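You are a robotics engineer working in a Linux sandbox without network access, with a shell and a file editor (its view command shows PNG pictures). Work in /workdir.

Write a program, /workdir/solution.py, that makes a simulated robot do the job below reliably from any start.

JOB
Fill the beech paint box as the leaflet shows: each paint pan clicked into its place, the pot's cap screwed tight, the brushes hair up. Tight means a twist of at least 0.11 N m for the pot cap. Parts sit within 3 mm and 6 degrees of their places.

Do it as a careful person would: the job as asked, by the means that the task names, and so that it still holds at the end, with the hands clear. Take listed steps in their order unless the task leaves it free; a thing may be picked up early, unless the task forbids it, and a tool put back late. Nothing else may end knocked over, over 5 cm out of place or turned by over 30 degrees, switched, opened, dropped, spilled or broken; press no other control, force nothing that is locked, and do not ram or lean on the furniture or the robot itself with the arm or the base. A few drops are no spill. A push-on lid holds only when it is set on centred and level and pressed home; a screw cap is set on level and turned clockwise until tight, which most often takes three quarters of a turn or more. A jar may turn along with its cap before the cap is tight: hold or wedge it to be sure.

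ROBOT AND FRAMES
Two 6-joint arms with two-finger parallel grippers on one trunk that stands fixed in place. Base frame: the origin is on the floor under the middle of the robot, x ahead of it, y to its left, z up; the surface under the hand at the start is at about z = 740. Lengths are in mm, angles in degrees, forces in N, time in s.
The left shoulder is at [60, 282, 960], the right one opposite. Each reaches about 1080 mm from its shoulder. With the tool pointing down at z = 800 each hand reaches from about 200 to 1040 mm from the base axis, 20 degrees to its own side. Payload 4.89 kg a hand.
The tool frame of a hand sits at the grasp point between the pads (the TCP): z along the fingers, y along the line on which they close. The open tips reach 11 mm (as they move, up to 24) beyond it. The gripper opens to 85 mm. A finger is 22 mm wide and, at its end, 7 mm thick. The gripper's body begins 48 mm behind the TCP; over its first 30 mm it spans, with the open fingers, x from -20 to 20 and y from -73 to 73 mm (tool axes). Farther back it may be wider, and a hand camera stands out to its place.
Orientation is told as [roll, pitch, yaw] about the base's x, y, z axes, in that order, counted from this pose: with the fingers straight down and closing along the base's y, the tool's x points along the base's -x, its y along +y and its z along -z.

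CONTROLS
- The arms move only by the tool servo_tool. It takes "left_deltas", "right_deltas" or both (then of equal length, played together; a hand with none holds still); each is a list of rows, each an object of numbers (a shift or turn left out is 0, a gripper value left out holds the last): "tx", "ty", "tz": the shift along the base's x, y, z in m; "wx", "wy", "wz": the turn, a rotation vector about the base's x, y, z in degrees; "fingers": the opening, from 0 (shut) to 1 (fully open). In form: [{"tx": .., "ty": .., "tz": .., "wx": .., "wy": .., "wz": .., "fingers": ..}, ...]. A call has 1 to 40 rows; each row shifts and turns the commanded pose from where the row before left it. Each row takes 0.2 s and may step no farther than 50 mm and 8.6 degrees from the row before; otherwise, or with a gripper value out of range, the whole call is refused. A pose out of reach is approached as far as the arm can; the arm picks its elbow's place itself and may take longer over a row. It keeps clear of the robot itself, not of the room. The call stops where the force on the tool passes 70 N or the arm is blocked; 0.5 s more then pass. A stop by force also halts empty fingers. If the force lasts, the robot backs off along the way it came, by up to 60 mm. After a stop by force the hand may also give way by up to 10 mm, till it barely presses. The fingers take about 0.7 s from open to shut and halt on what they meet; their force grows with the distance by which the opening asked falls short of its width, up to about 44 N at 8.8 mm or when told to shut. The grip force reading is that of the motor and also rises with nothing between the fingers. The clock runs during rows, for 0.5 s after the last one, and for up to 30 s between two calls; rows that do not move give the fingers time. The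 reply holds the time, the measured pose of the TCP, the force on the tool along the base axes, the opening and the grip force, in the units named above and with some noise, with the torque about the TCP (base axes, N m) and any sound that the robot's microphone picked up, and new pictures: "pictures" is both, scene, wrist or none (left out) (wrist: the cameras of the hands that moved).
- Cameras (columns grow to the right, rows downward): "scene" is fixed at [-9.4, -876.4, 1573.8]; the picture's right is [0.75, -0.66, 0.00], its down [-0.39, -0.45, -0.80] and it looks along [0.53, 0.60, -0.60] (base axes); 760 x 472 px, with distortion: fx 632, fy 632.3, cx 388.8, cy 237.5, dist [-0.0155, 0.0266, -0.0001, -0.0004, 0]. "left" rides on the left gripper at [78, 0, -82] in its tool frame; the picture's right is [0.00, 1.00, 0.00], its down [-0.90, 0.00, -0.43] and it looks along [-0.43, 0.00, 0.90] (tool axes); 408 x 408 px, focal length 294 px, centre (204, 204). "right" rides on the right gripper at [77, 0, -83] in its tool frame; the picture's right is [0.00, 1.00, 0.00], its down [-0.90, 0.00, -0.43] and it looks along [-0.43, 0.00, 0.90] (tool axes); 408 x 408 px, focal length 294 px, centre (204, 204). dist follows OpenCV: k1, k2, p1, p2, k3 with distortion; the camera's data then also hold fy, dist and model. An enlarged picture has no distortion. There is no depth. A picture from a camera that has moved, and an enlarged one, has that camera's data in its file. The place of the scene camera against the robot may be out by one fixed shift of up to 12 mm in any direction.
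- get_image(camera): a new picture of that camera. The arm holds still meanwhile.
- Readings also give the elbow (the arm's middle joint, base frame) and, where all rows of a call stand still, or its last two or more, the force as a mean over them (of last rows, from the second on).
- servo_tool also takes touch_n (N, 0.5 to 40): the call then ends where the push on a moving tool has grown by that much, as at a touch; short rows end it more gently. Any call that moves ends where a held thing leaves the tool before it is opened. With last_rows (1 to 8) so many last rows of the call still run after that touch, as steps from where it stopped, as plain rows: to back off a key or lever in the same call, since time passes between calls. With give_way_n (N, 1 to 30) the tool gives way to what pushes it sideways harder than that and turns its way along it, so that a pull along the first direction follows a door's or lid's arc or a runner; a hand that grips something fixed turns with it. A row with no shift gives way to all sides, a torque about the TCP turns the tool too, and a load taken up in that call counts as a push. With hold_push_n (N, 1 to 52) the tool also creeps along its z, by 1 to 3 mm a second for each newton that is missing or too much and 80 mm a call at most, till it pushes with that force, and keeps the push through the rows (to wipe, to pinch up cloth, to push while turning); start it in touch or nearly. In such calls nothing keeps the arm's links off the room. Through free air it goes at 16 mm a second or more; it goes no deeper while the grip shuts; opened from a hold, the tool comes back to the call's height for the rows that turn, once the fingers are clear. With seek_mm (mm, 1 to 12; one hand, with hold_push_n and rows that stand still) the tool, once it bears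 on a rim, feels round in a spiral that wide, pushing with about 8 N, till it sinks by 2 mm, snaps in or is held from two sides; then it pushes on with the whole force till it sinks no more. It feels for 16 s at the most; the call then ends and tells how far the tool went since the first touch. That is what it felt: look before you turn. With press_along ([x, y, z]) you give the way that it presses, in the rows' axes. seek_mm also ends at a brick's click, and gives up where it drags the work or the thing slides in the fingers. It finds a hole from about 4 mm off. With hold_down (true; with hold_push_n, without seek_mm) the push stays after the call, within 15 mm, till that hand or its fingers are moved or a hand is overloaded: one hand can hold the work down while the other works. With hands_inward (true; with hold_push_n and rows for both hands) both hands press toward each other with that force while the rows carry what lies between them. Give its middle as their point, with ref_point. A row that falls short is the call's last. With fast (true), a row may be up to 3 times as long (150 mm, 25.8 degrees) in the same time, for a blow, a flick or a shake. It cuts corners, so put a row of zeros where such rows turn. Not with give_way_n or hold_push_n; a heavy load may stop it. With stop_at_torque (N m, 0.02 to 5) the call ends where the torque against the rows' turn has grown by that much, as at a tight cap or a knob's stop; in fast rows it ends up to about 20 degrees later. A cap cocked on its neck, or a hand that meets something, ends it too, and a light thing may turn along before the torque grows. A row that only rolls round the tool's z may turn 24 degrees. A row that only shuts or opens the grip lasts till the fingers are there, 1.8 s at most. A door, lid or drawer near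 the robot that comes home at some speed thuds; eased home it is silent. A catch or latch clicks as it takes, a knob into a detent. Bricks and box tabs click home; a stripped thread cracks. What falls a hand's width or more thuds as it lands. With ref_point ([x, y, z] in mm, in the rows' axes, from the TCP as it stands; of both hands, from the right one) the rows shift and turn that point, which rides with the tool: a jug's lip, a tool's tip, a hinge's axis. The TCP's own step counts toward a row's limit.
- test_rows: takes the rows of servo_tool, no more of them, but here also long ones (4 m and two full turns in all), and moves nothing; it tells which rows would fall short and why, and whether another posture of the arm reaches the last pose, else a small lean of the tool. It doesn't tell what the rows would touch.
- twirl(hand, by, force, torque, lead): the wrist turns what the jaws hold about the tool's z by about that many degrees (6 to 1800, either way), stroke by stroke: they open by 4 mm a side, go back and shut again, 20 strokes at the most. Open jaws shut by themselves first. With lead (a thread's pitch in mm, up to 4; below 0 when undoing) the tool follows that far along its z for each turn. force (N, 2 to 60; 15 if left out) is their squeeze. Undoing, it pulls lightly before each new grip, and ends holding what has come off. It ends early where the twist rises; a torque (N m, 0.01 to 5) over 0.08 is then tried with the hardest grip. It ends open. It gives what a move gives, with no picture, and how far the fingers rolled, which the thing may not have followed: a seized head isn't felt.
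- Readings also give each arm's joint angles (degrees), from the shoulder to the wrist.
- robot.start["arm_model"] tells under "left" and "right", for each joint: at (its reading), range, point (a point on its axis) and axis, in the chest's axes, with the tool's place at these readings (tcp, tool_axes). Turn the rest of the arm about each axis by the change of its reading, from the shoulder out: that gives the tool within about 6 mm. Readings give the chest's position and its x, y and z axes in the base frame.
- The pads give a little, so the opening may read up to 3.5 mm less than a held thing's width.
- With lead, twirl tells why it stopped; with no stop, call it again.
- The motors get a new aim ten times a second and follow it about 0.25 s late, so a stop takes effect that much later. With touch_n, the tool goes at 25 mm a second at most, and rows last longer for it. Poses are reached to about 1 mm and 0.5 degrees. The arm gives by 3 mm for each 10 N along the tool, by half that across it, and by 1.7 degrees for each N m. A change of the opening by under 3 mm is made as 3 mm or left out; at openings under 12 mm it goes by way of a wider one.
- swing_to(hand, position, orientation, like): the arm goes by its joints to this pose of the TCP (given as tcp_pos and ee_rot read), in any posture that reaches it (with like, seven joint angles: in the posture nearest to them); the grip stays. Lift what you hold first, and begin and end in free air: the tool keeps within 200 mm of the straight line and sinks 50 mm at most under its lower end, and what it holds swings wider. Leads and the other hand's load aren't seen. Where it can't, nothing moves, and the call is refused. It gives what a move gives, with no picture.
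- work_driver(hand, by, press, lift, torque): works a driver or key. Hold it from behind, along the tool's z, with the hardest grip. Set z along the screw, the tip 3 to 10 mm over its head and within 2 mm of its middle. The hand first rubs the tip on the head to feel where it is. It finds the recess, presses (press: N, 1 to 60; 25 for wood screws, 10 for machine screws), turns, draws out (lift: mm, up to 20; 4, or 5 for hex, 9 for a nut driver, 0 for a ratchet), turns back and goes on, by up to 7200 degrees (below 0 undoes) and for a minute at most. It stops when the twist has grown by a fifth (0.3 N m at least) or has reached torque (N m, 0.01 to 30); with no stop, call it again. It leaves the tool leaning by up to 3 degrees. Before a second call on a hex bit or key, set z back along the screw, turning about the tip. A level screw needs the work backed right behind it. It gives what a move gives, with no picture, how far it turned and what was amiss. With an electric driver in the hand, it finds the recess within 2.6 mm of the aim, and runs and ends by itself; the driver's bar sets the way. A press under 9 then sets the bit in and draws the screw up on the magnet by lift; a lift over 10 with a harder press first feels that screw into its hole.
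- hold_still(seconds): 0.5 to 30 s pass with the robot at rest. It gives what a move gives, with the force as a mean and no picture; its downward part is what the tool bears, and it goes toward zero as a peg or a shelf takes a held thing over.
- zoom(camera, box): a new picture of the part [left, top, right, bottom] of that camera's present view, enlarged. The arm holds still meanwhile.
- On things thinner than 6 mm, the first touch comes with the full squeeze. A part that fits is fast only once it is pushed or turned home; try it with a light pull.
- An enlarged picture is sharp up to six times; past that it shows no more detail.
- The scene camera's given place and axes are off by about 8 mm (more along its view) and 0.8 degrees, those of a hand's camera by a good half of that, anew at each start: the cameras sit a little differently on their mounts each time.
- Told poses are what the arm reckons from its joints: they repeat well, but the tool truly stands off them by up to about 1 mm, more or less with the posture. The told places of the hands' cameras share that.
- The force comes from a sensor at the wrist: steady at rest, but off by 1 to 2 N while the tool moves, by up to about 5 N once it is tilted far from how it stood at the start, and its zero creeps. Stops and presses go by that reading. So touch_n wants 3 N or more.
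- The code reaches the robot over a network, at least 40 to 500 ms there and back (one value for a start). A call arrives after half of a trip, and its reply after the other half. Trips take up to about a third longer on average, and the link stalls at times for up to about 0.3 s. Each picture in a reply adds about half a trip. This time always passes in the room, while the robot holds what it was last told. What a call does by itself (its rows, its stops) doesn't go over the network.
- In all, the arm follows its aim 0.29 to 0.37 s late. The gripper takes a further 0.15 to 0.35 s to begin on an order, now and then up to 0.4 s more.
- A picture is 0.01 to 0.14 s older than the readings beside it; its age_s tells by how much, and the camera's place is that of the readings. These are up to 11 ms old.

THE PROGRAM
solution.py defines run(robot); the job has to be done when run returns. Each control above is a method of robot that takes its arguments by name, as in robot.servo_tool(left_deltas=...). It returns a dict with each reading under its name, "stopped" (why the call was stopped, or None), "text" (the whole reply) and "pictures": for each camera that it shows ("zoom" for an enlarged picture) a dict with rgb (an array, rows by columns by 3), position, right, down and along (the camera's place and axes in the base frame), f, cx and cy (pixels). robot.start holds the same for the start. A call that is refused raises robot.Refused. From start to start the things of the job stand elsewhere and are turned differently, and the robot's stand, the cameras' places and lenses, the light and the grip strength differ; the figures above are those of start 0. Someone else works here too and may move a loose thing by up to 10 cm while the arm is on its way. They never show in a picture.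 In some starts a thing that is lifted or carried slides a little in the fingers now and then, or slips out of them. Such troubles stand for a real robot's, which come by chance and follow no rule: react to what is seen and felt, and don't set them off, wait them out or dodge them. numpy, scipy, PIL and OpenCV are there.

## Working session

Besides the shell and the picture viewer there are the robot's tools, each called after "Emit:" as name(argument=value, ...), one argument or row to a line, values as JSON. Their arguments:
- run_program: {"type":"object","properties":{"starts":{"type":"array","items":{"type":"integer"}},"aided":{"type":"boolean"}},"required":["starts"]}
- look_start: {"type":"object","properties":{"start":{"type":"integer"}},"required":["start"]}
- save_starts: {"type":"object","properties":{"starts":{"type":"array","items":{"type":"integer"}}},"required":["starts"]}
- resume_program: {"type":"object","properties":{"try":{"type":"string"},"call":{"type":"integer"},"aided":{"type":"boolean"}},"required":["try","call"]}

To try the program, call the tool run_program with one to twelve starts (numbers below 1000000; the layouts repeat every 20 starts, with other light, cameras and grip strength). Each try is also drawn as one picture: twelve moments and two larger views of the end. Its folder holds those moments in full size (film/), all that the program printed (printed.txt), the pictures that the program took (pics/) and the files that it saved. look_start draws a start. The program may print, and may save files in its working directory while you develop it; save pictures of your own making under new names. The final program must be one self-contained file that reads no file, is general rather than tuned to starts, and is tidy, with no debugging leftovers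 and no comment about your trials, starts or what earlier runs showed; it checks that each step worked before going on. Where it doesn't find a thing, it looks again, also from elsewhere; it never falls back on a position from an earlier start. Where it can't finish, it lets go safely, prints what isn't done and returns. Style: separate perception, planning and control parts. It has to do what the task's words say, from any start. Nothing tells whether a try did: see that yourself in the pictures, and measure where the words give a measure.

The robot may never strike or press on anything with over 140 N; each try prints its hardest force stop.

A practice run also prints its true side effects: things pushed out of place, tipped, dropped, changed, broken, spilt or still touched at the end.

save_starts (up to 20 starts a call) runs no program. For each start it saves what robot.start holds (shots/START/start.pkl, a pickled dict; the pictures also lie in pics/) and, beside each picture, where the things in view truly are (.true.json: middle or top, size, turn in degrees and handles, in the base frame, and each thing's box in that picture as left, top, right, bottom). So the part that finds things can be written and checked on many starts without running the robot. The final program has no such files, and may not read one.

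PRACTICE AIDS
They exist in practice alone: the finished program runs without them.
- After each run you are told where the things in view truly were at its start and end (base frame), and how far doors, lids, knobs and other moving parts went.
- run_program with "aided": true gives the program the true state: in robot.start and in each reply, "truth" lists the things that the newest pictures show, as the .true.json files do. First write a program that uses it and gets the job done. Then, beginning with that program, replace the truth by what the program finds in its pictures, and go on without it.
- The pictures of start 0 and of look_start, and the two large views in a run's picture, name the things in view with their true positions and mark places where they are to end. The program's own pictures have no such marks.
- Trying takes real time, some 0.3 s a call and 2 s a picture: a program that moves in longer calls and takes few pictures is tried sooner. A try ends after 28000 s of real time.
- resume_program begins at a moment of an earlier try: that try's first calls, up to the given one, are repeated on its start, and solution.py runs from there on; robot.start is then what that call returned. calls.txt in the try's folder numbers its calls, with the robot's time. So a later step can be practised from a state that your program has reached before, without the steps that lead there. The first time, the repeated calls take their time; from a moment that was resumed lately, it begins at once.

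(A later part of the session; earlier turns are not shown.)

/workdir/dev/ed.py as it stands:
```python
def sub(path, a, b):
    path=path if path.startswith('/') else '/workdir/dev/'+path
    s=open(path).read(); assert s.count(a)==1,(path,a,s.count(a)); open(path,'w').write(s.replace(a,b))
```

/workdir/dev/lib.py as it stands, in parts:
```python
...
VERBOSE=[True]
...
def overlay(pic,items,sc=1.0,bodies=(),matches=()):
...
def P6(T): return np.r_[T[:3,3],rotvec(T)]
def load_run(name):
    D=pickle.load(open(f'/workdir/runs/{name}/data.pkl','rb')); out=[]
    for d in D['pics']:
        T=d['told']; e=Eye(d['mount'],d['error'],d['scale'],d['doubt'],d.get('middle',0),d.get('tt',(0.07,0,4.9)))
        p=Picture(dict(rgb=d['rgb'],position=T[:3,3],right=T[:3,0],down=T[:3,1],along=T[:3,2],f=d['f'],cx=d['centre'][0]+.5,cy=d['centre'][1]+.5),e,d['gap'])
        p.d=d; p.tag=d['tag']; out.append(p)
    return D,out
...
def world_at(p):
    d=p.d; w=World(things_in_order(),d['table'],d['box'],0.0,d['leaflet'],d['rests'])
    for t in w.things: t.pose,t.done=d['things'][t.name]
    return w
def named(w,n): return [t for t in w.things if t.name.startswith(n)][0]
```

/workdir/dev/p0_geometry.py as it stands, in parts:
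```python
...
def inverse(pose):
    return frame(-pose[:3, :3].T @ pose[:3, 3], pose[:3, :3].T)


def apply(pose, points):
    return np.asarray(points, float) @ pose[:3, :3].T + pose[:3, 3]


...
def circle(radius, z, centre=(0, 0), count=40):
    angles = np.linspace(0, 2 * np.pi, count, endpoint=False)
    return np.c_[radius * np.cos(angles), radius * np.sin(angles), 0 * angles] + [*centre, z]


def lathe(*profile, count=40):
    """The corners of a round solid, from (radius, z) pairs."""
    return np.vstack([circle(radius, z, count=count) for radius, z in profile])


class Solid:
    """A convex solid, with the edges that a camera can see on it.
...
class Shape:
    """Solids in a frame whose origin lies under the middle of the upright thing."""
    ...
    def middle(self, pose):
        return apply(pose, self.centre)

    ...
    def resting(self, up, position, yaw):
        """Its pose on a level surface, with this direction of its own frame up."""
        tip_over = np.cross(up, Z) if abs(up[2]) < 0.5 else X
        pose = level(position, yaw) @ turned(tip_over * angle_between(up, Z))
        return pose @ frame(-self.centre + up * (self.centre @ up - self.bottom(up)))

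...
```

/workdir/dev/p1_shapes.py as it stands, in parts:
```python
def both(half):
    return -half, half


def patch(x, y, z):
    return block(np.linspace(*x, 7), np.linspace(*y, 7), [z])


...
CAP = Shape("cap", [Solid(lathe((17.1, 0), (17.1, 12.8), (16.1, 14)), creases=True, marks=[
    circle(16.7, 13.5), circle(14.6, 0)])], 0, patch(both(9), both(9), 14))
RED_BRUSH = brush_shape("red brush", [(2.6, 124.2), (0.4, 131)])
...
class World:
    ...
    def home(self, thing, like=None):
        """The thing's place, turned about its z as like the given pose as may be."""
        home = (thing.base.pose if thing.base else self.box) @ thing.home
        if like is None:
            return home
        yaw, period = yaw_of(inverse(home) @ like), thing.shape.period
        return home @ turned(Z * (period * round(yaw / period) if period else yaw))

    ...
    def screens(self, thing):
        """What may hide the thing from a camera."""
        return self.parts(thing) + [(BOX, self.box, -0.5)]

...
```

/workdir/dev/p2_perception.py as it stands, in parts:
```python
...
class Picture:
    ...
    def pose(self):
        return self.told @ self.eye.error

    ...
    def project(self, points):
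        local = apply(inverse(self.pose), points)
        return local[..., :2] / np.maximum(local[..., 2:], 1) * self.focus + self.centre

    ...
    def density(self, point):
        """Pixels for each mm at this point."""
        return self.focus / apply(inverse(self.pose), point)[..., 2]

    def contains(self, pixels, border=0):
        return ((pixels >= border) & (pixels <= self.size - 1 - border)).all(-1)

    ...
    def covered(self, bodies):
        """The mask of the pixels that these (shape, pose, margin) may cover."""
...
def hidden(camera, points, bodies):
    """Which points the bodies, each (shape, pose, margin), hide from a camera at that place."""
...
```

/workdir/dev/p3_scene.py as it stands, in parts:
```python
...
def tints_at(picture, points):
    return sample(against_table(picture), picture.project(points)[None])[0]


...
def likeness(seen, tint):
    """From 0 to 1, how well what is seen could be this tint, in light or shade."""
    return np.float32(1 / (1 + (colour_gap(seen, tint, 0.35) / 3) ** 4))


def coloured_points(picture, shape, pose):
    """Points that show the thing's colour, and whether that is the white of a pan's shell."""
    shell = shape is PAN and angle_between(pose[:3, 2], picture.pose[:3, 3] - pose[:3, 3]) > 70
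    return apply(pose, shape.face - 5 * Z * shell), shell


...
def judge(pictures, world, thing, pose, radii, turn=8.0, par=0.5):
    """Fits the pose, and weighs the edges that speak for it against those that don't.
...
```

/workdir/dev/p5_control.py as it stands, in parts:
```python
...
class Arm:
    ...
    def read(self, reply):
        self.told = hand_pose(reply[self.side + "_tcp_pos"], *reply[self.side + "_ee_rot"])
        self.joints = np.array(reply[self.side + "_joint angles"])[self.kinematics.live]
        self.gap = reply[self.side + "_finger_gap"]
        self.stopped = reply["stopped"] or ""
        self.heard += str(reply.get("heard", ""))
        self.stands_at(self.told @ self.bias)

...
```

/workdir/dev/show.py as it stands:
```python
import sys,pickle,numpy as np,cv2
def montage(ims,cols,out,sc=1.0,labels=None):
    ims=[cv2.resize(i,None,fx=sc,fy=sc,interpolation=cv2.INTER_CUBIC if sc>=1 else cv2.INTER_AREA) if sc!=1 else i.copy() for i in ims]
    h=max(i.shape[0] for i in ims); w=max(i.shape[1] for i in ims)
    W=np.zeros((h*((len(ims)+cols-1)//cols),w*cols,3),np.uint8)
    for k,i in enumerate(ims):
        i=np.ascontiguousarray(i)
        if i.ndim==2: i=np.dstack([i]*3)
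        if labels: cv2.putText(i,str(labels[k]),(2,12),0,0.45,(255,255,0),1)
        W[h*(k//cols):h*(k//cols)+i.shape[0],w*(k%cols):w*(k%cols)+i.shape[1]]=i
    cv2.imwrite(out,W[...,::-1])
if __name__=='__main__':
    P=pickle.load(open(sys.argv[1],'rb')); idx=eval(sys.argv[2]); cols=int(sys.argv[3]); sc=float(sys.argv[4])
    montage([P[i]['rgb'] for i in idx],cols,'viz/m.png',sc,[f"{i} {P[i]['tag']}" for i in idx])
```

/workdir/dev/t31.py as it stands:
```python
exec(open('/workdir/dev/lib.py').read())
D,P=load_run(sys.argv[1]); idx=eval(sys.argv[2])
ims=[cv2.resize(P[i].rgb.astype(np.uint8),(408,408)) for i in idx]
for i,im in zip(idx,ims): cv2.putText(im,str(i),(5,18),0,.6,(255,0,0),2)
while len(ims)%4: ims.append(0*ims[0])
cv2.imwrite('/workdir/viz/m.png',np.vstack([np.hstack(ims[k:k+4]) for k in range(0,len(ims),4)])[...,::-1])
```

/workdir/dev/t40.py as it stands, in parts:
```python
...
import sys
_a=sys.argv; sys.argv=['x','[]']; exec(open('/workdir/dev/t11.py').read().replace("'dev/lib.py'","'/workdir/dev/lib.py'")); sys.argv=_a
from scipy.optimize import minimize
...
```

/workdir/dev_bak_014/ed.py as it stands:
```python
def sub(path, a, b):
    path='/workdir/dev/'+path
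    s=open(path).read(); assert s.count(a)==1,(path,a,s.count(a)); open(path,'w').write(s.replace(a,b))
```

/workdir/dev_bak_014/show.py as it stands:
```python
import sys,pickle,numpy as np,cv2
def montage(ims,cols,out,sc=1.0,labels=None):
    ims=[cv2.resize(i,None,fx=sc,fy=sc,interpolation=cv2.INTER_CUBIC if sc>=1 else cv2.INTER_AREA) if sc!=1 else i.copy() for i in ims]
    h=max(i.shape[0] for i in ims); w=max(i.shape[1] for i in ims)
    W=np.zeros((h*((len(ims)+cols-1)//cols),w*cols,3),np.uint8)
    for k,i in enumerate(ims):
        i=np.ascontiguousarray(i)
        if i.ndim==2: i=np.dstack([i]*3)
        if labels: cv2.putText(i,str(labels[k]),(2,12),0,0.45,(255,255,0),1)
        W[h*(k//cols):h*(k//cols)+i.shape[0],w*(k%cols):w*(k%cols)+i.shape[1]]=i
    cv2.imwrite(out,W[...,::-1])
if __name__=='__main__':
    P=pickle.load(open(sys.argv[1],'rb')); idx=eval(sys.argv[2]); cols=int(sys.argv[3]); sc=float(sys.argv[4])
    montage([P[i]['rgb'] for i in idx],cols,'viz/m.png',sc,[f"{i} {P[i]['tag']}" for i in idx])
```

View /workdir/viz/m.png

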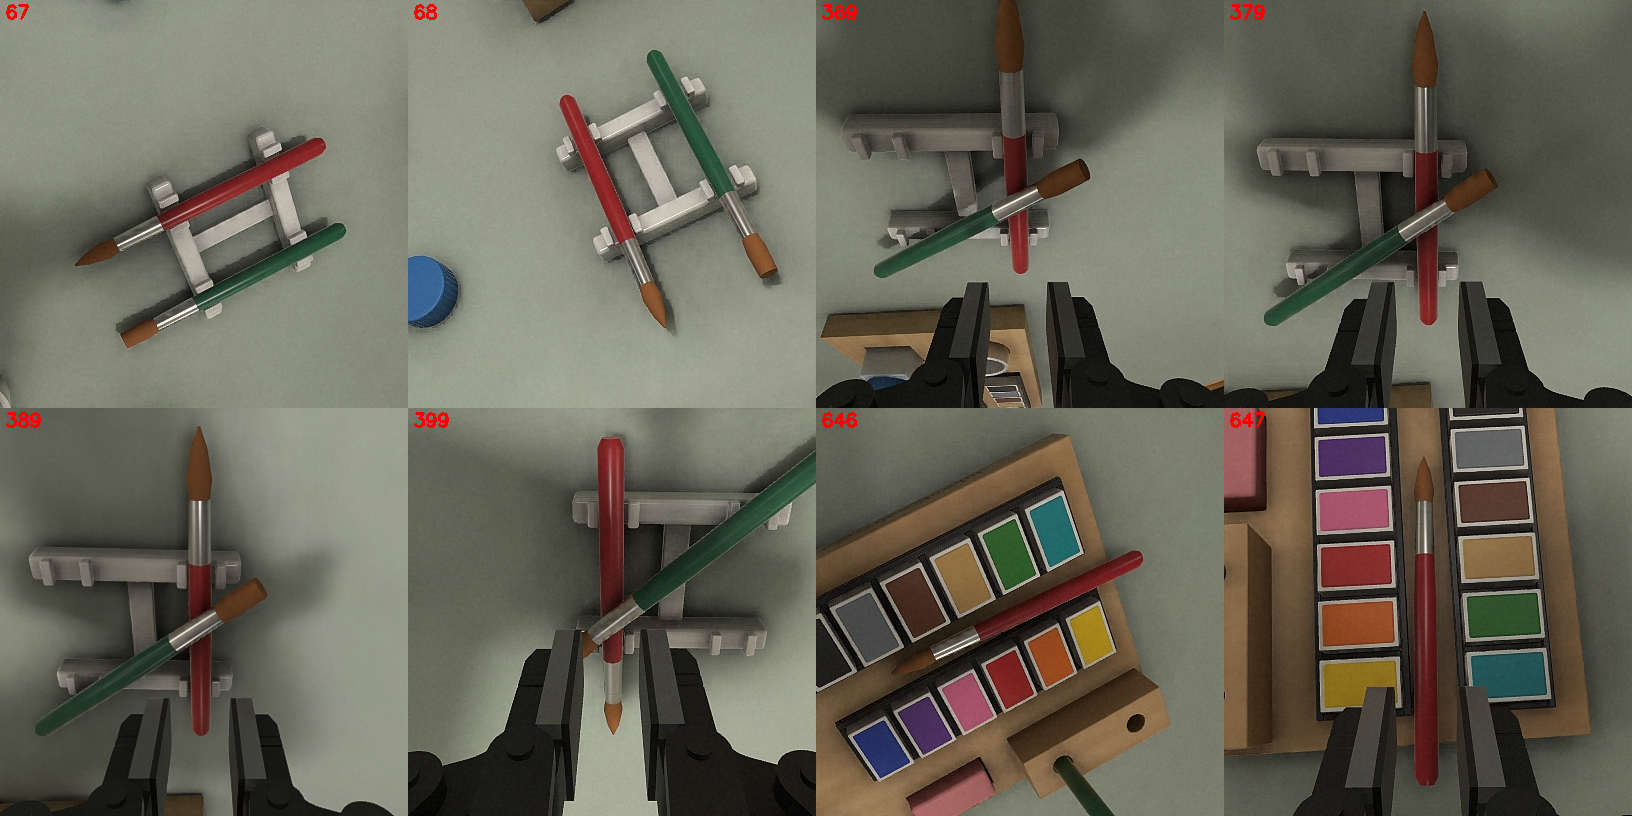

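```bash
cd /workdir; grep -n "DROP\|checkpoint\|TROUBLE" runs/021_start5/log.txt | sed -n 1,60p | cut -c1-150; cat > dev/t50.py <<'EOF'
exec(open('/workdir/dev/lib.py').read())
D,P=load_run(sys.argv[1]); pt=np.array(eval(sys.argv[2]),float); a,b=eval(sys.argv[3])
ims=[];ids=[]
for i in range(a,b):
    p=P[i]; u=p.project(pt)
    if p.contains(u,20) and apply(inverse(p.pose),pt)[2]>50 and not p.covered([p.hand])[int(u[1]),int(u[0])]:
        r=int(90*p.density(pt)); im=cv2.getRectSubPix(p.rgb.astype(np.uint8),(2*r,2*r),tuple(map(float,u))); im=cv2.resize(im,(200,200)); cv2.putText(im,str(i),(5,18),0,.6,(255,0,0),2); ims.append(im); ids.append(i)
print(ids)
ims=ims[-40:]
while len(ims)%8: ims.append(0*ims[0])
cv2.imwrite('/workdir/viz/m.png',np.vstack([np.hstack(ims[k:k+8]) for k in range(0,len(ims),8)])[...,::-1])
EOF
OMP_NUM_THREADS=1 python3 dev/t50.py 021_start5 "[530,-290,755]" "(66,370)"
```

```text
44:[129s p72] checkpoint 115 yellow pan
49:[149s p74] DROP yellow pan 39 [577.97 121.48 839.9 ]
50:[149s p74] TROUBLE yellow pan it was let fall for practice
79:[219s p91] checkpoint 166 orange pan
95:[241s p100] checkpoint 187 red pan
100:[259s p102] DROP red pan 71 [535.3   63.23 854.9 ]
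101:[259s p102] TROUBLE red pan it was let fall for practice
146:[366s p126] checkpoint 259 pink pan
151:[382s p128] DROP pink pan 82 [513.82  17.39 860.9 ]
152:[382s p128] TROUBLE pink pan it was let fall for practice
200:[496s p153] checkpoint 334 purple pan
216:[520s p162] checkpoint 355 blue pan
229:[541s p169] checkpoint 373 teal pan
234:[556s p171] DROP teal pan 79 [437.42  60.83 854.9 ]
235:[556s p171] TROUBLE teal pan it was let fall for practice
276:[648s p196] checkpoint 440 green pan
293:[679s p204] checkpoint 464 beige pan
311:[726s p213] checkpoint 493 brown pan
316:[742s p215] DROP brown pan 79 [470.15   8.84 854.9 ]
317:[742s p215] TROUBLE brown pan it was let fall for practice
355:[832s p236] checkpoint 557 grey pan
360:[849s p238] DROP grey pan 85 [478.69  38.98 856.4 ]
361:[849s p238] TROUBLE grey pan it was let fall for practice
395:[922s p256] checkpoint 612 black pan
408:[945s p263] checkpoint 630 eraser
413:[959s p265] DROP eraser 31 [499.2  -93.06 839.9 ]
414:[959s p265] TROUBLE eraser it was let fall for practice
441:[1002s p281] checkpoint 673 dish
446:[1023s p283] DROP dish 69 [ 562.08 -219.86  854.9 ]
447:[1023s p283] TROUBLE dish it was let fall for practice
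476:[1107s p301] checkpoint 728 pot
481:[1123s p303] DROP pot 24 [ 636.94 -196.39  839.9 ]
482:[1123s p303] TROUBLE pot it was let fall for practice
495:[1161s p313] TROUBLE pot it is not where it was
506:[1202s p323] TROUBLE pot it is not where it was
540:[1293s p345] checkpoint 826 cap
545:[1310s p347] DROP cap 93 [ 533.41 -171.72  856.4 ]
546:[1310s p347] TROUBLE cap it was let fall for practice
588:[1495s p369] checkpoint 910 red brush
592:[1507s p370] TROUBLE red brush the fingers met something
612:[1548s p380] TROUBLE red brush the fingers met something
632:[1595s p390] TROUBLE red brush the fingers met something
652:[1646s p400] TROUBLE red brush the fingers met something
662:[1695s p421] TROUBLE red brush no hand can get at it
676:[1740s p430] TROUBLE red brush no hand can get at it
690:[1786s p439] TROUBLE red brush no hand can get at it
705:[1832s p448] TROUBLE red brush no hand can get at it
715:[1895s p469] TROUBLE red brush no hand can get at it
716:[1895s p469] checkpoint 1104 green brush
726:[1952s p473] DROP green brush 20 [514.4    8.35 839.9 ]
727:[1952s p473] TROUBLE green brush it was let fall for practice
761:[2022s p497] checkpoint 1170 inspect
782:[2040s p506] checkpoint 1182 red brush
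839:[2200s p528] DROP red brush 22 [508.36 -12.65 839.9 ]
840:[2200s p528] TROUBLE red brush it was let fall for practice
927:[2384s p558] TROUBLE red brush there is no clear way for the arm
1098:[2837s p618] checkpoint 1451 inspect
1119:[2851s p627] checkpoint 1463 red brush
1185:[3003s p648] TROUBLE red brush the fingers met something
1243:[3148s p681] checkpoint 1587 inspect
[66, 67, 68, 69, 70, 71, 171, 283, 286, 287, 288, 308, 351, 352, 369]
```

View /workdir/viz/m.png

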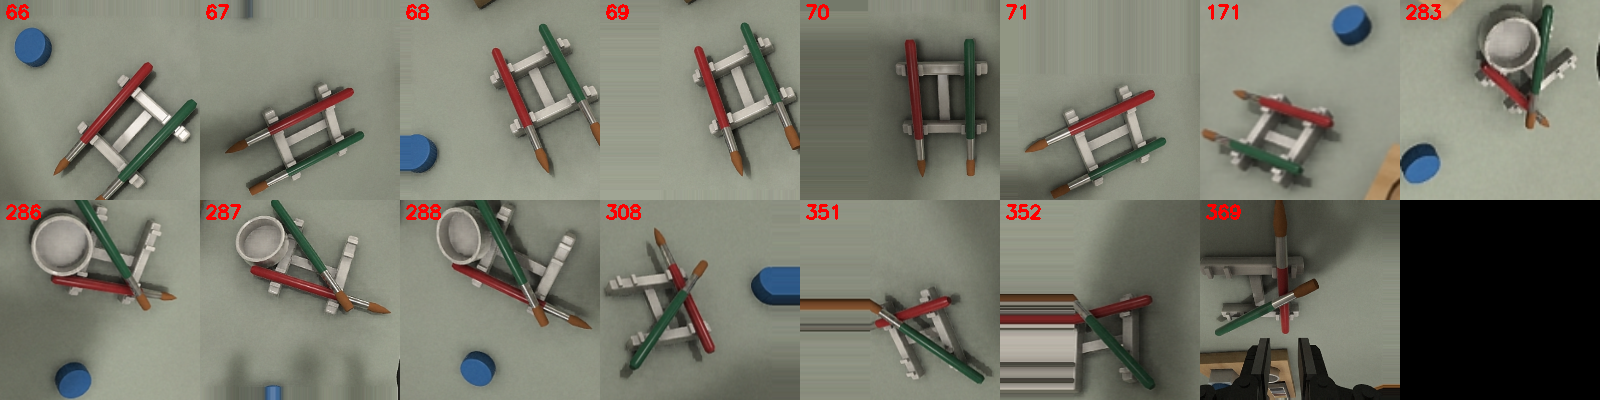

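```bash
cd /workdir; cat > dev/t51.py <<'EOF'
exec(open('/workdir/dev/lib.py').read())
D,P=load_run(sys.argv[1]); idx=eval(sys.argv[2]); w=world_at(P[idx[-1]])
for t in w.things[:12]:
    out=[]
    for i in idx:
        p=P[i]; pts,shell=coloured_points(p,t.shape,w.home(t)); shown=~hidden(p.pose[:3,3],pts,w.screens(t))
        if shown.any():
            s=tints_at(p,pts[shown]); out.append((round(float(likeness(s,t.tint).mean()),2),np.median(s,0).round(2).tolist(),int(p.contains(p.project(pts)).mean()*100)))
    print(t.name,t.tint,[o[0] for o in out]); 
    if t.name.startswith(sys.argv[3]): print(out)
EOF
OMP_NUM_THREADS=1 python3 dev/t51.py 021_start6 "range(1252,1261)" blue;  OMP_NUM_THREADS=1 python3 dev/t31.py 021_start6 "range(1252,1261)"
```

```text
yellow pan (0.47, 1.42, -0.22) [0.99, 1.0, 0.06, 0.93, 0.99, 0.06, 0.74, 0.99, 0.13]
orange pan (-0.04, 1.34, -0.38) [0.99, 1.0, 0.07, 0.94, 0.98, 0.07, 0.99, 1.0, 0.2]
red pan (-0.64, 1.09, -0.62) [0.98, 0.99, 0.04, 0.92, 0.98, 0.04, 0.98, 1.0, 1.0]
pink pan (-0.52, 0.33, -0.02) [1.0, 1.0, 1.0, 0.99, 1.0, 1.0, 1.0, 1.0, 1.0]
purple pan (-0.6, -0.32, -0.47) [0.88, 0.88, 0.96, 0.97, 1.0, 1.0, 0.99, 1.0, 1.0]
blue pan (-0.31, -0.99, -0.55) []
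[]
teal pan (0.35, -0.97, -0.38) [0.99, 1.0, 0.03, 0.98, 0.99, 0.02, 0.97, 0.95, 0.02]
green pan (0.53, 0.0, -0.64) [0.91, 0.89, 0.02, 0.98, 0.99, 0.03, 0.96, 0.93, 0.03]
beige pan (0.05, 0.63, -0.07) [0.99, 0.97, 0.47, 1.0, 1.0, 1.0, 1.0, 1.0, 0.84]
brown pan (-0.16, 0.61, -0.71) [0.79, 0.7, 0.87, 0.98, 1.0, 1.0, 0.99, 0.99, 1.0]
grey pan (-0.07, -0.11, -0.2) [1.0, 0.98, 1.0, 1.0, 1.0, 1.0, 1.0, 1.0, 1.0]
black pan (-0.07, -0.03, -0.95) [0.98, 0.92, 1.0, 1.0, 1.0, 1.0, 1.0, 1.0, 1.0]
```

View /workdir/viz/m.png

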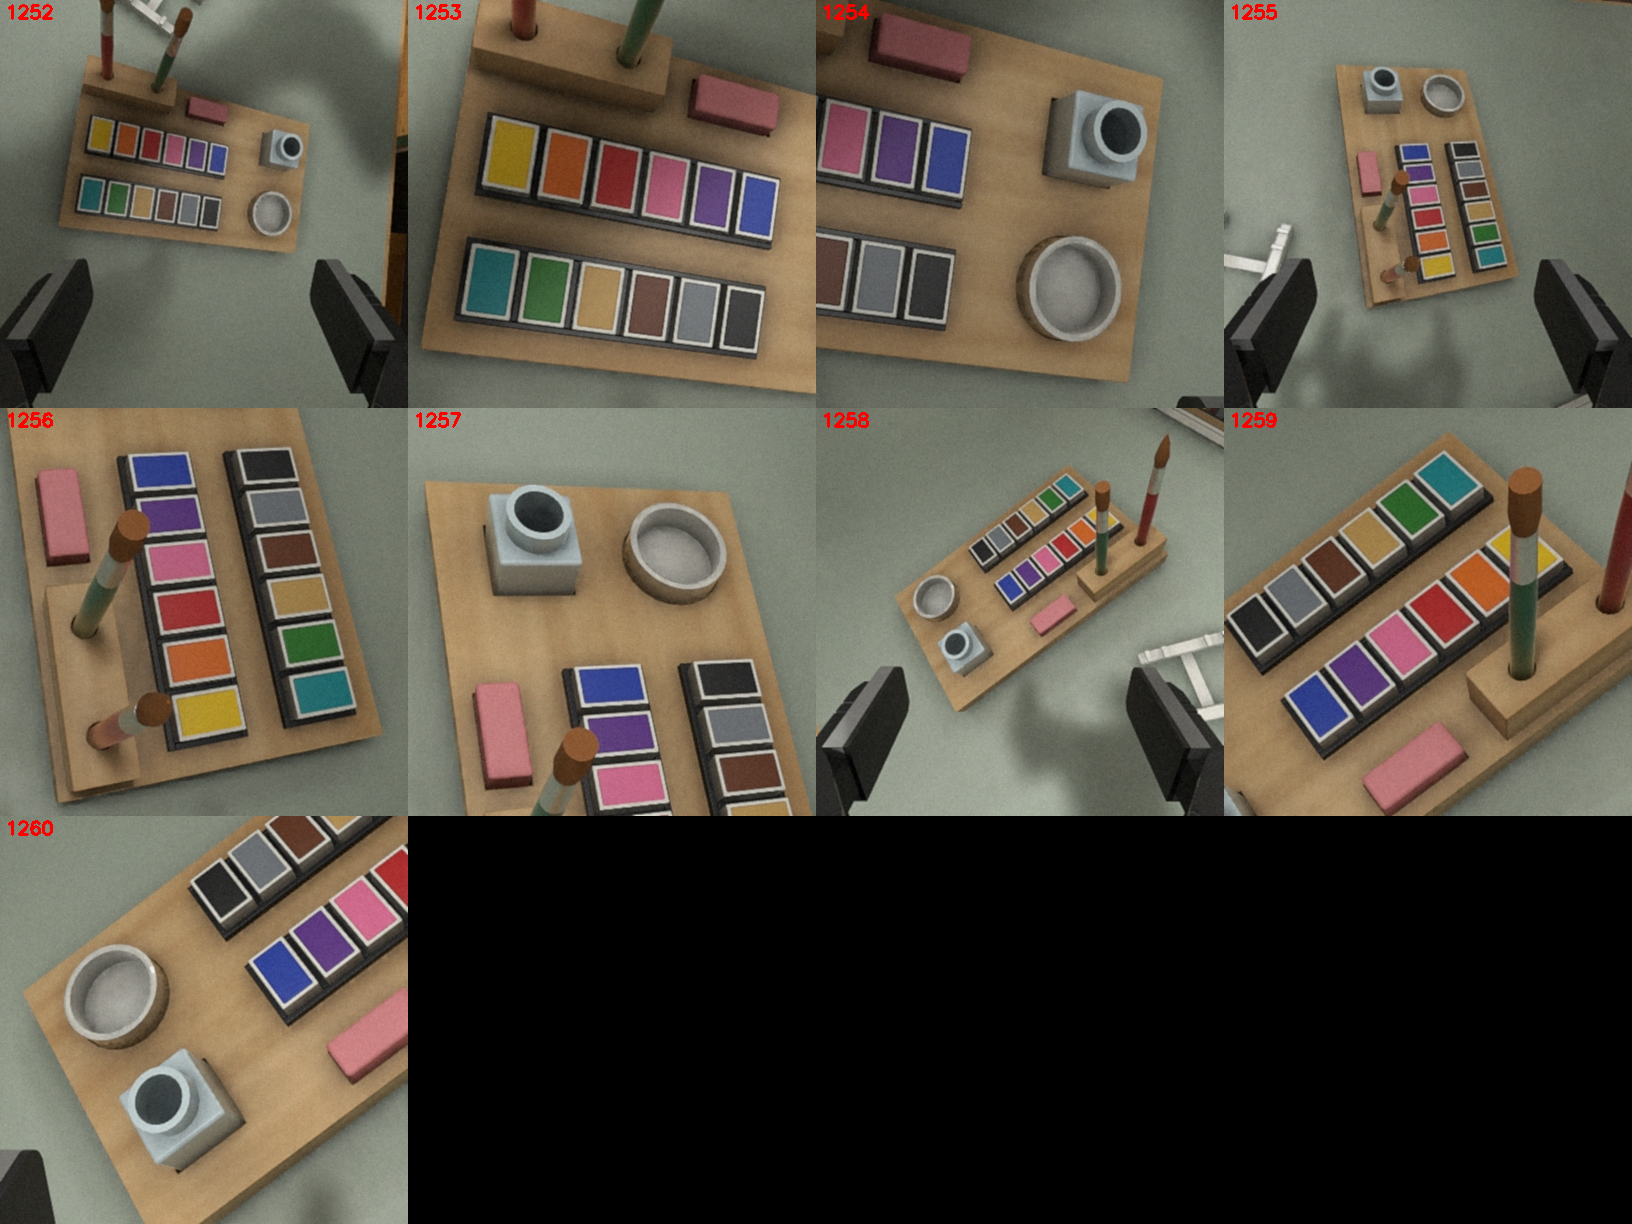

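```bash
cd /workdir; grep -n "locate cap evidence [1-9]" runs/021_start6/log.txt | cut -c1-150; cat > dev/e.py <<'EOF'
exec(open('/workdir/dev/lib.py').read())
D,P=load_run('021_start6'); w=world_at(P[-1]); c=named(w,'cap'); print(P6(inverse(w.box)@c.pose), named(w,'blue').home[:3,3])
EOF
python3 dev/e.py; cat dev/ed.py; grep -n "cap" runs/021_start4/log.txt | grep -v "judge" | cut -c1-170 | head -40
```

```text
554:[1324s p375] locate cap evidence 1 [474.74  32.27 774.68] up [0.62 0.46 0.63]
569:[1436s p404] locate cap evidence 4 [475.33  37.46 774.95] up [ 0.88 -0.15  0.45]
574:[1487s p418] locate cap evidence 1 [406.35  11.5  789.65] up [ 0.03 -0.    1.  ]
621:[1801s p506] locate cap evidence 5 [479.61  31.16 775.7 ] up [ 0.98 -0.17  0.09]
638:[1916s p535] locate cap evidence 5 [475.49  37.26 774.61] up [ 0.89 -0.05  0.46]
645:[1988s p552] locate cap evidence 1 [591.01  82.03 777.06] up [ 0.89  0.35 -0.31]
878:[2827s p752] locate cap evidence 6 [476.51  33.94 773.84] up [0.84 0.4  0.37]
895:[2942s p781] locate cap evidence 10 [475.41  37.49 775.08] up [ 0.65 -0.61  0.45]
913:[3058s p810] locate cap evidence 3 [475.67  33.66 778.41] up [ 0.76  0.47 -0.45]
941:[3283s p871] locate cap evidence 3 [475.6   37.32 774.72] up [ 0.89 -0.04  0.46]
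960:[3391s p900] locate cap evidence 7 [475.56  31.58 778.03] up [ 0.67  0.59 -0.45]
1027:[3754s p999] locate cap evidence 16 [475.74  34.12 780.01] up [ 1.   -0.01  0.03]
1060:[3957s p1054] locate cap evidence 13 [475.55  31.96 778.68] up [ 0.78  0.44 -0.45]
1097:[4268s p1135] locate cap evidence 2 [405.99  11.06 789.68] up [ 0.04 -0.02  1.  ]
1107:[4311s p1147] locate cap evidence 41 [475.8   34.66 782.48] up [0.8  0.6  0.04]
[ 21.538   9.607  42.549  -0.443 -89.999  -0.443] [12.62 10.53 21.  ]
def sub(path, a, b):
    path=path if path.startswith('/') else '/workdir/dev/'+path
    s=open(path).read(); assert s.count(a)==1,(path,a,s.count(a)); open(path,'w').write(s.replace(a,b))
33:[139s p65] stock cap 0.77 0.6 [ 562.88 -341.67  747.44]
672:[1968s p400] checkpoint 999 cap
673:[1968s p400] plan cap right True [  0.     0.    28.6  127.28 127.28   0.  ] 34 [547.48  24.52 791.16]
674:[1972s p401] lying cap 0.7 [-0.23 -0.81  0.51 -0.07 -0.    3.89]
677:[1988s p402] DROP cap 69 [ 553.8  -117.08  865.9 ]
678:[1988s p402] TROUBLE cap it was let fall for practice
680:[1990s p405] find cap [560.27 -97.55 758.4 ] 105
686:[2001s p408] locate cap evidence 198 [ 621.54 -184.32  747.73] up [ 0.04 -0.03  1.  ]
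691:[2020s p411] locate cap evidence 131 [ 621.45 -183.88  748.36] up [0.05 0.02 1.  ]
692:[2020s p411] plan cap right True [  0.    0.   28.6   0.  180.    0. ] 34 [548.73  24.29 790.4 ]
693:[2027s p412] lying cap 0.59 [ 0.59 -0.04  0.51  0.01  0.01  3.93]
728:[2125s p429] TROUBLE cap it does not go in
731:[2139s p432] plan cap right True [  0.    0.   28.6   0.  180.    0. ] 34 [548.16  24.04 790.4 ]
732:[2144s p433] lying cap 0.52 [-0.13 -0.02  0.24  0.02  0.03 -8.17]
765:[2532s p438] TROUBLE cap it does not get tight
768:[2547s p441] plan cap right False [   0.      0.     25.31   46.59 -173.87   -0.  ] 34 [650.  -30.  747.4]
769:[2557s p442] lying cap 0.52 [-2.02 -0.65  0.27 -0.02 -0.   -4.67]
773:[2574s p443] plan cap right True [   0.      0.     28.61   46.59 -173.87   -0.  ] 34 [548.44  23.96 790.4 ]
774:[2578s p444] lying cap 0.51 [-0.28 -0.06  0.23 -0.    0.02  8.71]
814:[2899s p455] TROUBLE cap the fingers did not get hold of it
824:[2968s p483] find cap [548.26  24.37 790.4 ] 20
826:[2982s p486] locate cap evidence 0 [579.71   3.65 777.59] up [ 0.67  0.74 -0.09]
827:[2982s p486] find cap [551.01  29.74 758.4 ] 105
834:[2993s p489] locate cap evidence 157 [579.67   4.19 777.59] up [1.   0.04 0.06]
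837:[3008s p492] locate cap evidence 54 [580.42   4.59 777.28] up [ 1.    0.01 -0.04]
838:[3008s p492] plan cap right False [ 10.83   0.    26.31 166.3    0.   -68.88] 34 [650.  -30.  747.4]
839:[3018s p493] lying cap 0.39 [ 0.02  0.58 -0.12  0.56 -0.03 -0.  ]
840:[3018s p493] TROUBLE cap it is not where it was
842:[3021s p496] find cap [580.42   4.59 758.4 ] 105
845:[3036s p499] locate cap evidence 169 [579.34   3.73 778.5 ] up [ 0.88 -0.47  0.05]
848:[3051s p502] locate cap evidence 190 [579.42   3.86 779.07] up [1.   0.03 0.05]
849:[3051s p502] plan cap left False [ 15.1   0.    7.   -0.  -90.   -0. ] 34 [650.  -30.  757.5]
850:[3079s p503] lying cap 0.62 [0.19 0.12 0.95 0.09 0.08 0.  ]
854:[3096s p504] plan cap left False [ 10.83   0.    26.31 166.3    0.   -68.88] 34 [650.  -30.  747.4]
855:[3106s p505] lying cap 0.43 [ 0.06  0.39 -1.8   0.36  0.13 -0.  ]
859:[3124s p506] plan cap left True [  0.    0.   28.6 180.   -0.    0. ] 34 [547.94  24.84 790.4 ]
860:[3128s p507] lying cap 0.67 [-1.18  0.1   0.34 -0.01  0.06 -8.56]
878:[3236s p513] TROUBLE cap it does not sit in its place
880:[3240s p516] find cap [549.1   27.38 790.4 ] 20
882:[3249s p519] locate cap evidence 158 [548.35  27.83 791.6 ] up [-0.02  0.04  1.  ]
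```

```bash
cd /workdir; cat > dev/t52.py <<'EOF'
exec(open('/workdir/dev/lib.py').read())
D,P=load_run('021_start4'); idx=[408,409,410,411]; w=world_at(P[411]); t=named(w,'cap')
mid=t.shape.middle(t.pose); print(mid)
ims=[]
for up in (Z,-Z):
    pose=CAP.resting(up,(*mid[:2],w.table),0)
    ev,pose=judge([P[i] for i in idx[:3]],w,t,pose,.7*np.array([2.5,1.7,1.2,.8])); print(ev,CAP.middle(pose))
    for i in idx:
        im=overlay(P[i],[(CAP,pose)],2.0); u=P[i].project(mid)*2; ims.append(cv2.getRectSubPix(im,(400,400),tuple(map(float,u))))
for i in idx:
    im=overlay(P[i],[],2.0); u=P[i].project(mid)*2; ims.append(cv2.getRectSubPix(im,(400,400),tuple(map(float,u))))
cv2.imwrite('/workdir/viz/m.png',np.vstack([np.hstack(ims[k:k+4]) for k in range(0,len(ims),4)])[...,::-1])
EOF
OMP_NUM_THREADS=1 python3 dev/t52.py
```

```text
[ 621.45  -183.88   748.356]
  judge cap 123 support [0.717 0.614 0.742] length 641 [ 621.448 -183.85   748.342] up [0.053 0.007 0.999]
122.56689315970584 [ 621.448 -183.85   748.342]
  judge cap 91 support [0.664 0.521 0.684] length 741 [ 621.48 -183.76  746.8 ] up [-0.01  -0.005 -1.   ]
90.71104440307133 [ 621.48 -183.76  746.8 ]
```

View /workdir/viz/m.png

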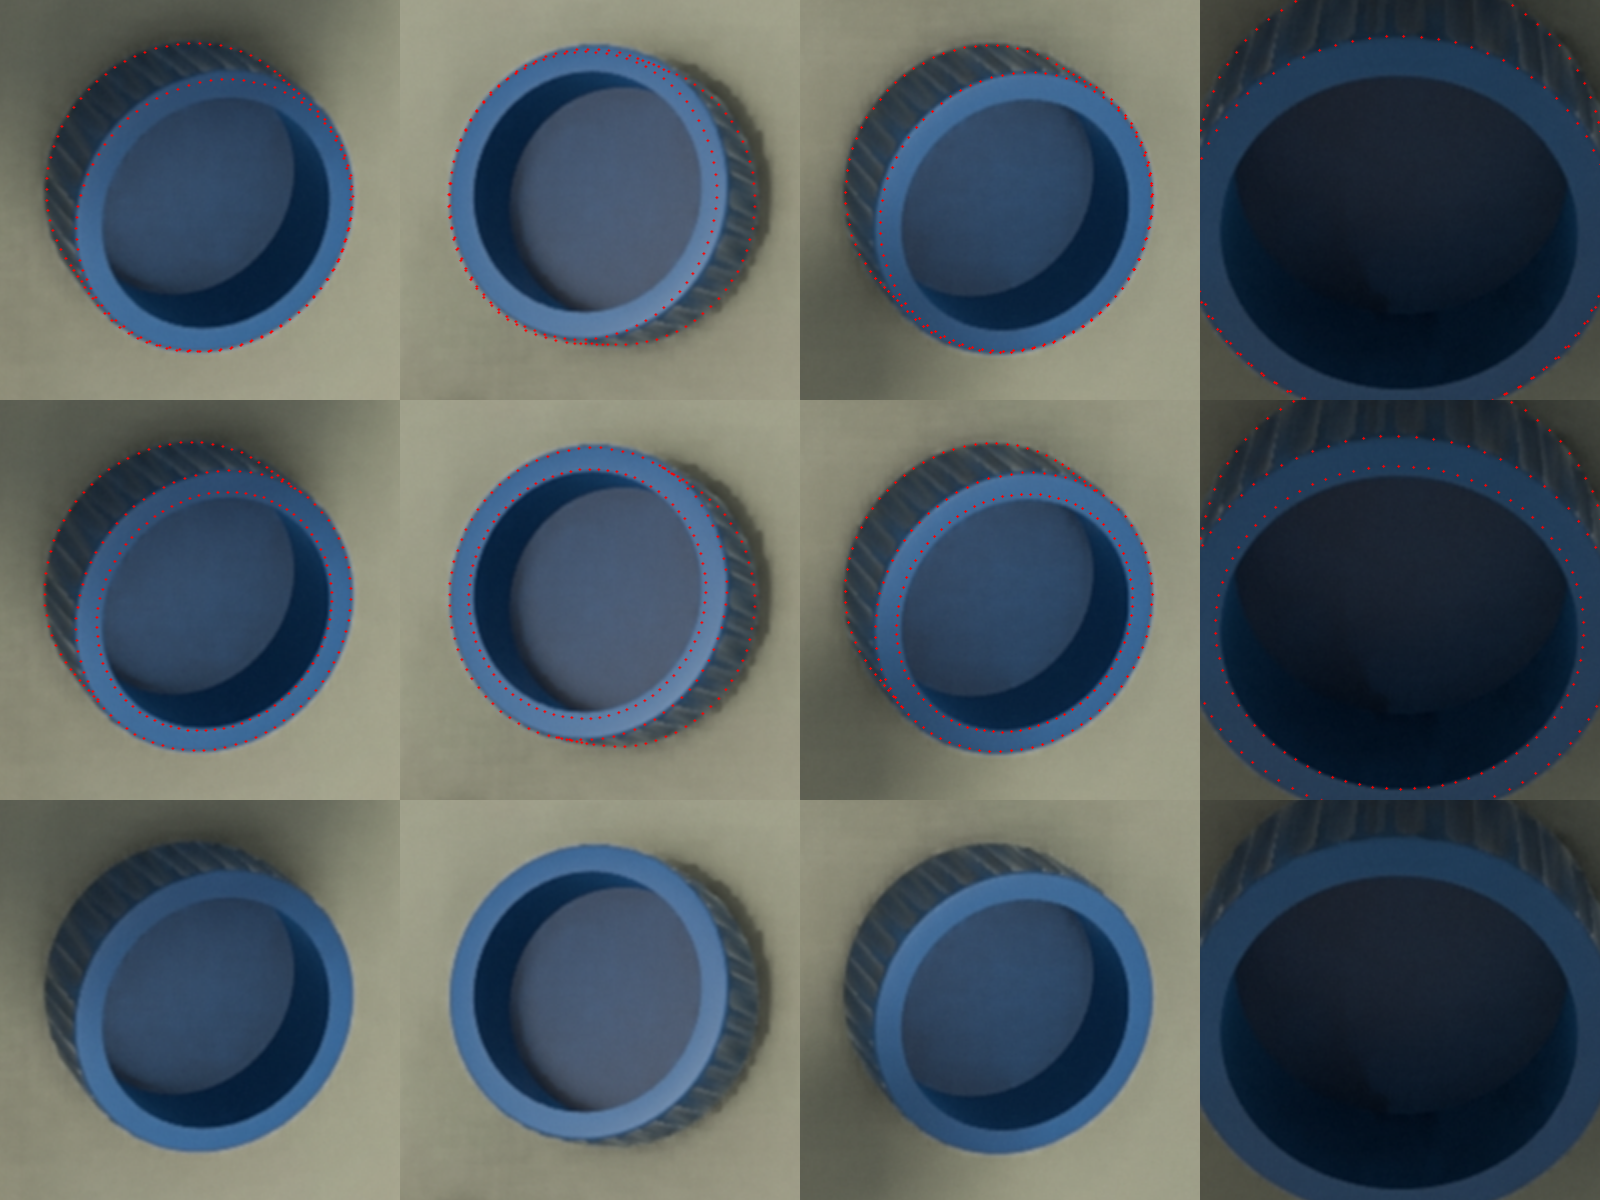

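```bash
cd /workdir; cat > dev/t53.py <<'EOF'
exec(open('/workdir/dev/lib.py').read())
VERBOSE[0]=False
D,P=load_run('021_start4'); idx=[408,409,410]; w=world_at(P[411]); t=named(w,'cap')
mid=t.shape.middle(t.pose)
for r in (13.6,13.8,14.0,14.2,14.4):
  for ro in (16.8,17.1):
    t.shape=Shape("cap", [Solid(lathe((ro, 0), (17.1, 12.8), (16.1, 14)), creases=True, marks=[circle(16.7, 13.5), circle(r, 0)])], 0, patch(both(9), both(9), 14))
    print(r,ro,[round(judge([P[i] for i in idx],w,t,CAP.resting(up,(*mid[:2],w.table),0),.7*np.array([2.5,1.7,1.2,.8]))[0]) for up in (Z,-Z)])
EOF
OMP_NUM_THREADS=1 python3 dev/t53.py; grep -n "locate \(cap\|dish\|pot\) evidence [0-9][0-9]" runs/*/log.txt | cut -c1-150
```

```text
13.6 16.8 [42, 29]
13.6 17.1 [123, 89]
13.8 16.8 [42, 64]
13.8 17.1 [123, 230]
14.0 16.8 [42, 146]
14.0 17.1 [123, 292]
14.2 16.8 [42, 87]
14.2 17.1 [123, 299]
14.4 16.8 [42, 27]
14.4 17.1 [123, 188]
runs/014_start0/log.txt:363:[850s p223] locate pot evidence 358 [ 884.71 -343.24  761.09] up [0.01 0.   1.  ]
runs/014_start0/log.txt:371:[869s p226] locate pot evidence 291 [ 884.81 -343.21  761.1 ] up [0.01 0.   1.  ]
runs/014_start1/log.txt:355:[742s p224] locate cap evidence 245 [ 857.24 -448.51  747.19] up [0.02 0.02 1.  ]
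runs/014_start1/log.txt:363:[756s p227] locate cap evidence 173 [ 857.13 -448.5   747.62] up [0.01 0.01 1.  ]
runs/021_start4/log.txt:615:[1795s p368] locate dish evidence 390 [500.13 -71.89 769.17] up [ 0.01 -0.    1.  ]
runs/021_start4/log.txt:620:[1813s p371] locate dish evidence 367 [499.73 -71.97 768.79] up [ 0. -0.  1.]
runs/021_start4/log.txt:645:[1870s p386] locate pot evidence 144 [ 490.51 -157.29  758.29] up [ 1.   -0.01 -0.03]
runs/021_start4/log.txt:648:[1891s p389] locate pot evidence 128 [ 490.8  -156.99  758.21] up [ 1.  0. -0.]
runs/021_start4/log.txt:686:[2001s p408] locate cap evidence 198 [ 621.54 -184.32  747.73] up [ 0.04 -0.03  1.  ]
runs/021_start4/log.txt:691:[2020s p411] locate cap evidence 131 [ 621.45 -183.88  748.36] up [0.05 0.02 1.  ]
runs/021_start4/log.txt:834:[2993s p489] locate cap evidence 157 [579.67   4.19 777.59] up [1.   0.04 0.06]
runs/021_start4/log.txt:837:[3008s p492] locate cap evidence 54 [580.42   4.59 777.28] up [ 1.    0.01 -0.04]
runs/021_start4/log.txt:845:[3036s p499] locate cap evidence 169 [579.34   3.73 778.5 ] up [ 0.88 -0.47  0.05]
runs/021_start4/log.txt:848:[3051s p502] locate cap evidence 190 [579.42   3.86 779.07] up [1.   0.03 0.05]
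runs/021_start4/log.txt:882:[3249s p519] locate cap evidence 158 [548.35  27.83 791.6 ] up [-0.02  0.04  1.  ]
runs/021_start5/log.txt:454:[1033s p289] locate dish evidence 394 [ 551.58 -227.82  754.43] up [ 0.12 -0.26  0.96]
runs/021_start5/log.txt:457:[1047s p292] locate dish evidence 368 [ 551.43 -227.71  754.15] up [ 0.11 -0.26  0.96]
runs/021_start5/log.txt:488:[1133s p309] locate pot evidence 196 [ 722.81 -232.59  760.47] up [ 0.96 -0.   -0.28]
runs/021_start5/log.txt:490:[1153s p312] locate pot evidence 188 [ 722.72 -232.44  761.12] up [ 0.96  0.   -0.3 ]
runs/021_start5/log.txt:499:[1173s p319] locate pot evidence 83 [ 727.98 -235.64  758.47] up [-0.    0.19 -0.98]
runs/021_start5/log.txt:501:[1192s p322] locate pot evidence 133 [ 722.85 -232.17  760.42] up [ 0.96  0.   -0.29]
runs/021_start5/log.txt:511:[1214s p329] locate pot evidence 98 [ 728.15 -235.44  758.32] up [ 0.    0.2  -0.98]
runs/021_start5/log.txt:513:[1233s p332] locate pot evidence 127 [ 723.02 -232.41  760.45] up [ 0.96  0.   -0.29]
runs/021_start5/log.txt:551:[1320s p353] locate cap evidence 213 [ 522.36 -154.44  777.13] up [ 1.   -0.02 -0.  ]
runs/021_start5/log.txt:554:[1336s p356] locate cap evidence 171 [ 522.47 -154.36  776.89] up [ 1.   -0.03 -0.  ]
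runs/021_start6/log.txt:465:[1091s p315] locate dish evidence 407 [418.02 -78.44 748.09] up [ 0.01 -0.01  1.  ]
runs/021_start6/log.txt:469:[1106s p318] locate dish evidence 361 [417.65 -77.92 748.03] up [-0.  0.  1.]
runs/021_start6/log.txt:493:[1157s p335] locate pot evidence 312 [656.99 -22.   761.26] up [0. 0. 1.]
runs/021_start6/log.txt:507:[1188s p343] locate pot evidence 151 [507.99   6.24 787.72] up [ 0.99  0.02 -0.12]
runs/021_start6/log.txt:509:[1207s p346] locate pot evidence 63 [507.94   6.21 787.13] up [ 0.99  0.01 -0.11]
runs/021_start6/log.txt:895:[2942s p781] locate cap evidence 10 [475.41  37.49 775.08] up [ 0.65 -0.61  0.45]
runs/021_start6/log.txt:1027:[3754s p999] locate cap evidence 16 [475.74  34.12 780.01] up [ 1.   -0.01  0.03]
runs/021_start6/log.txt:1060:[3957s p1054] locate cap evidence 13 [475.55  31.96 778.68] up [ 0.78  0.44 -0.45]
runs/021_start6/log.txt:1107:[4311s p1147] locate cap evidence 41 [475.8   34.66 782.48] up [0.8  0.6  0.04]
```

```bash
cd /workdir; cat > dev/e.py <<'EOF'
exec(open('dev/ed.py').read())
sub('p1_shapes.py','circle(14.6, 0)','circle(14.1, 0)')
EOF
python3 dev/e.py; cat > dev/t54.py <<'EOF'
exec(open('/workdir/dev/lib.py').read())
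ims=[]
for run,name,n in eval(sys.argv[1]):
    D,P=load_run(run); idx=[n-3,n-2,n-1,n]; w=world_at(P[n]); t=named(w,name); pose=t.pose; mid=t.shape.middle(pose)
    ev,pose=judge([P[i] for i in idx[:3]],w,t,pose,.7*np.array([2.5,1.7,1.2,.8])); print(ev,t.shape.middle(pose))
    for i in idx:
        sc=400/(2.4*t.shape.radius*P[i].density(mid))
        im=overlay(P[i],[(t.shape,pose)],sc); u=P[i].project(mid)*sc; ims.append(cv2.getRectSubPix(im,(400,400),tuple(map(float,u))))
cv2.imwrite('/workdir/viz/m.png',np.vstack([np.hstack(ims[k:k+4]) for k in range(0,len(ims),4)])[...,::-1])
EOF
OMP_NUM_THREADS=1 python3 dev/t54.py "[('021_start4','cap',492),('021_start4','cap',502),('021_start5','cap',356),('021_start4','cap',519)]"
```

```text
  judge cap 50 support [0.532 0.773 0.468] length 570 [580.43    4.583 777.291] up [ 0.999  0.008 -0.042]
49.64012888050234 [580.43    4.583 777.291]
  judge cap 187 support [0.887 0.809 0.813] length 558 [579.459   3.919 778.911] up [0.998 0.038 0.053]
187.3645342558567 [579.459   3.919 778.911]
  judge cap 201 support [0.851 0.799 0.896] length 572 [ 522.469 -154.323  776.786] up [ 1.    -0.029 -0.007]
200.94856195378088 [ 522.469 -154.323  776.786]
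  judge cap 188 support [0.671 0.891 0.819] length 640 [548.261  27.836 791.625] up [-0.007  0.008  1.   ]
188.0601081186054 [548.261  27.836 791.625]
```

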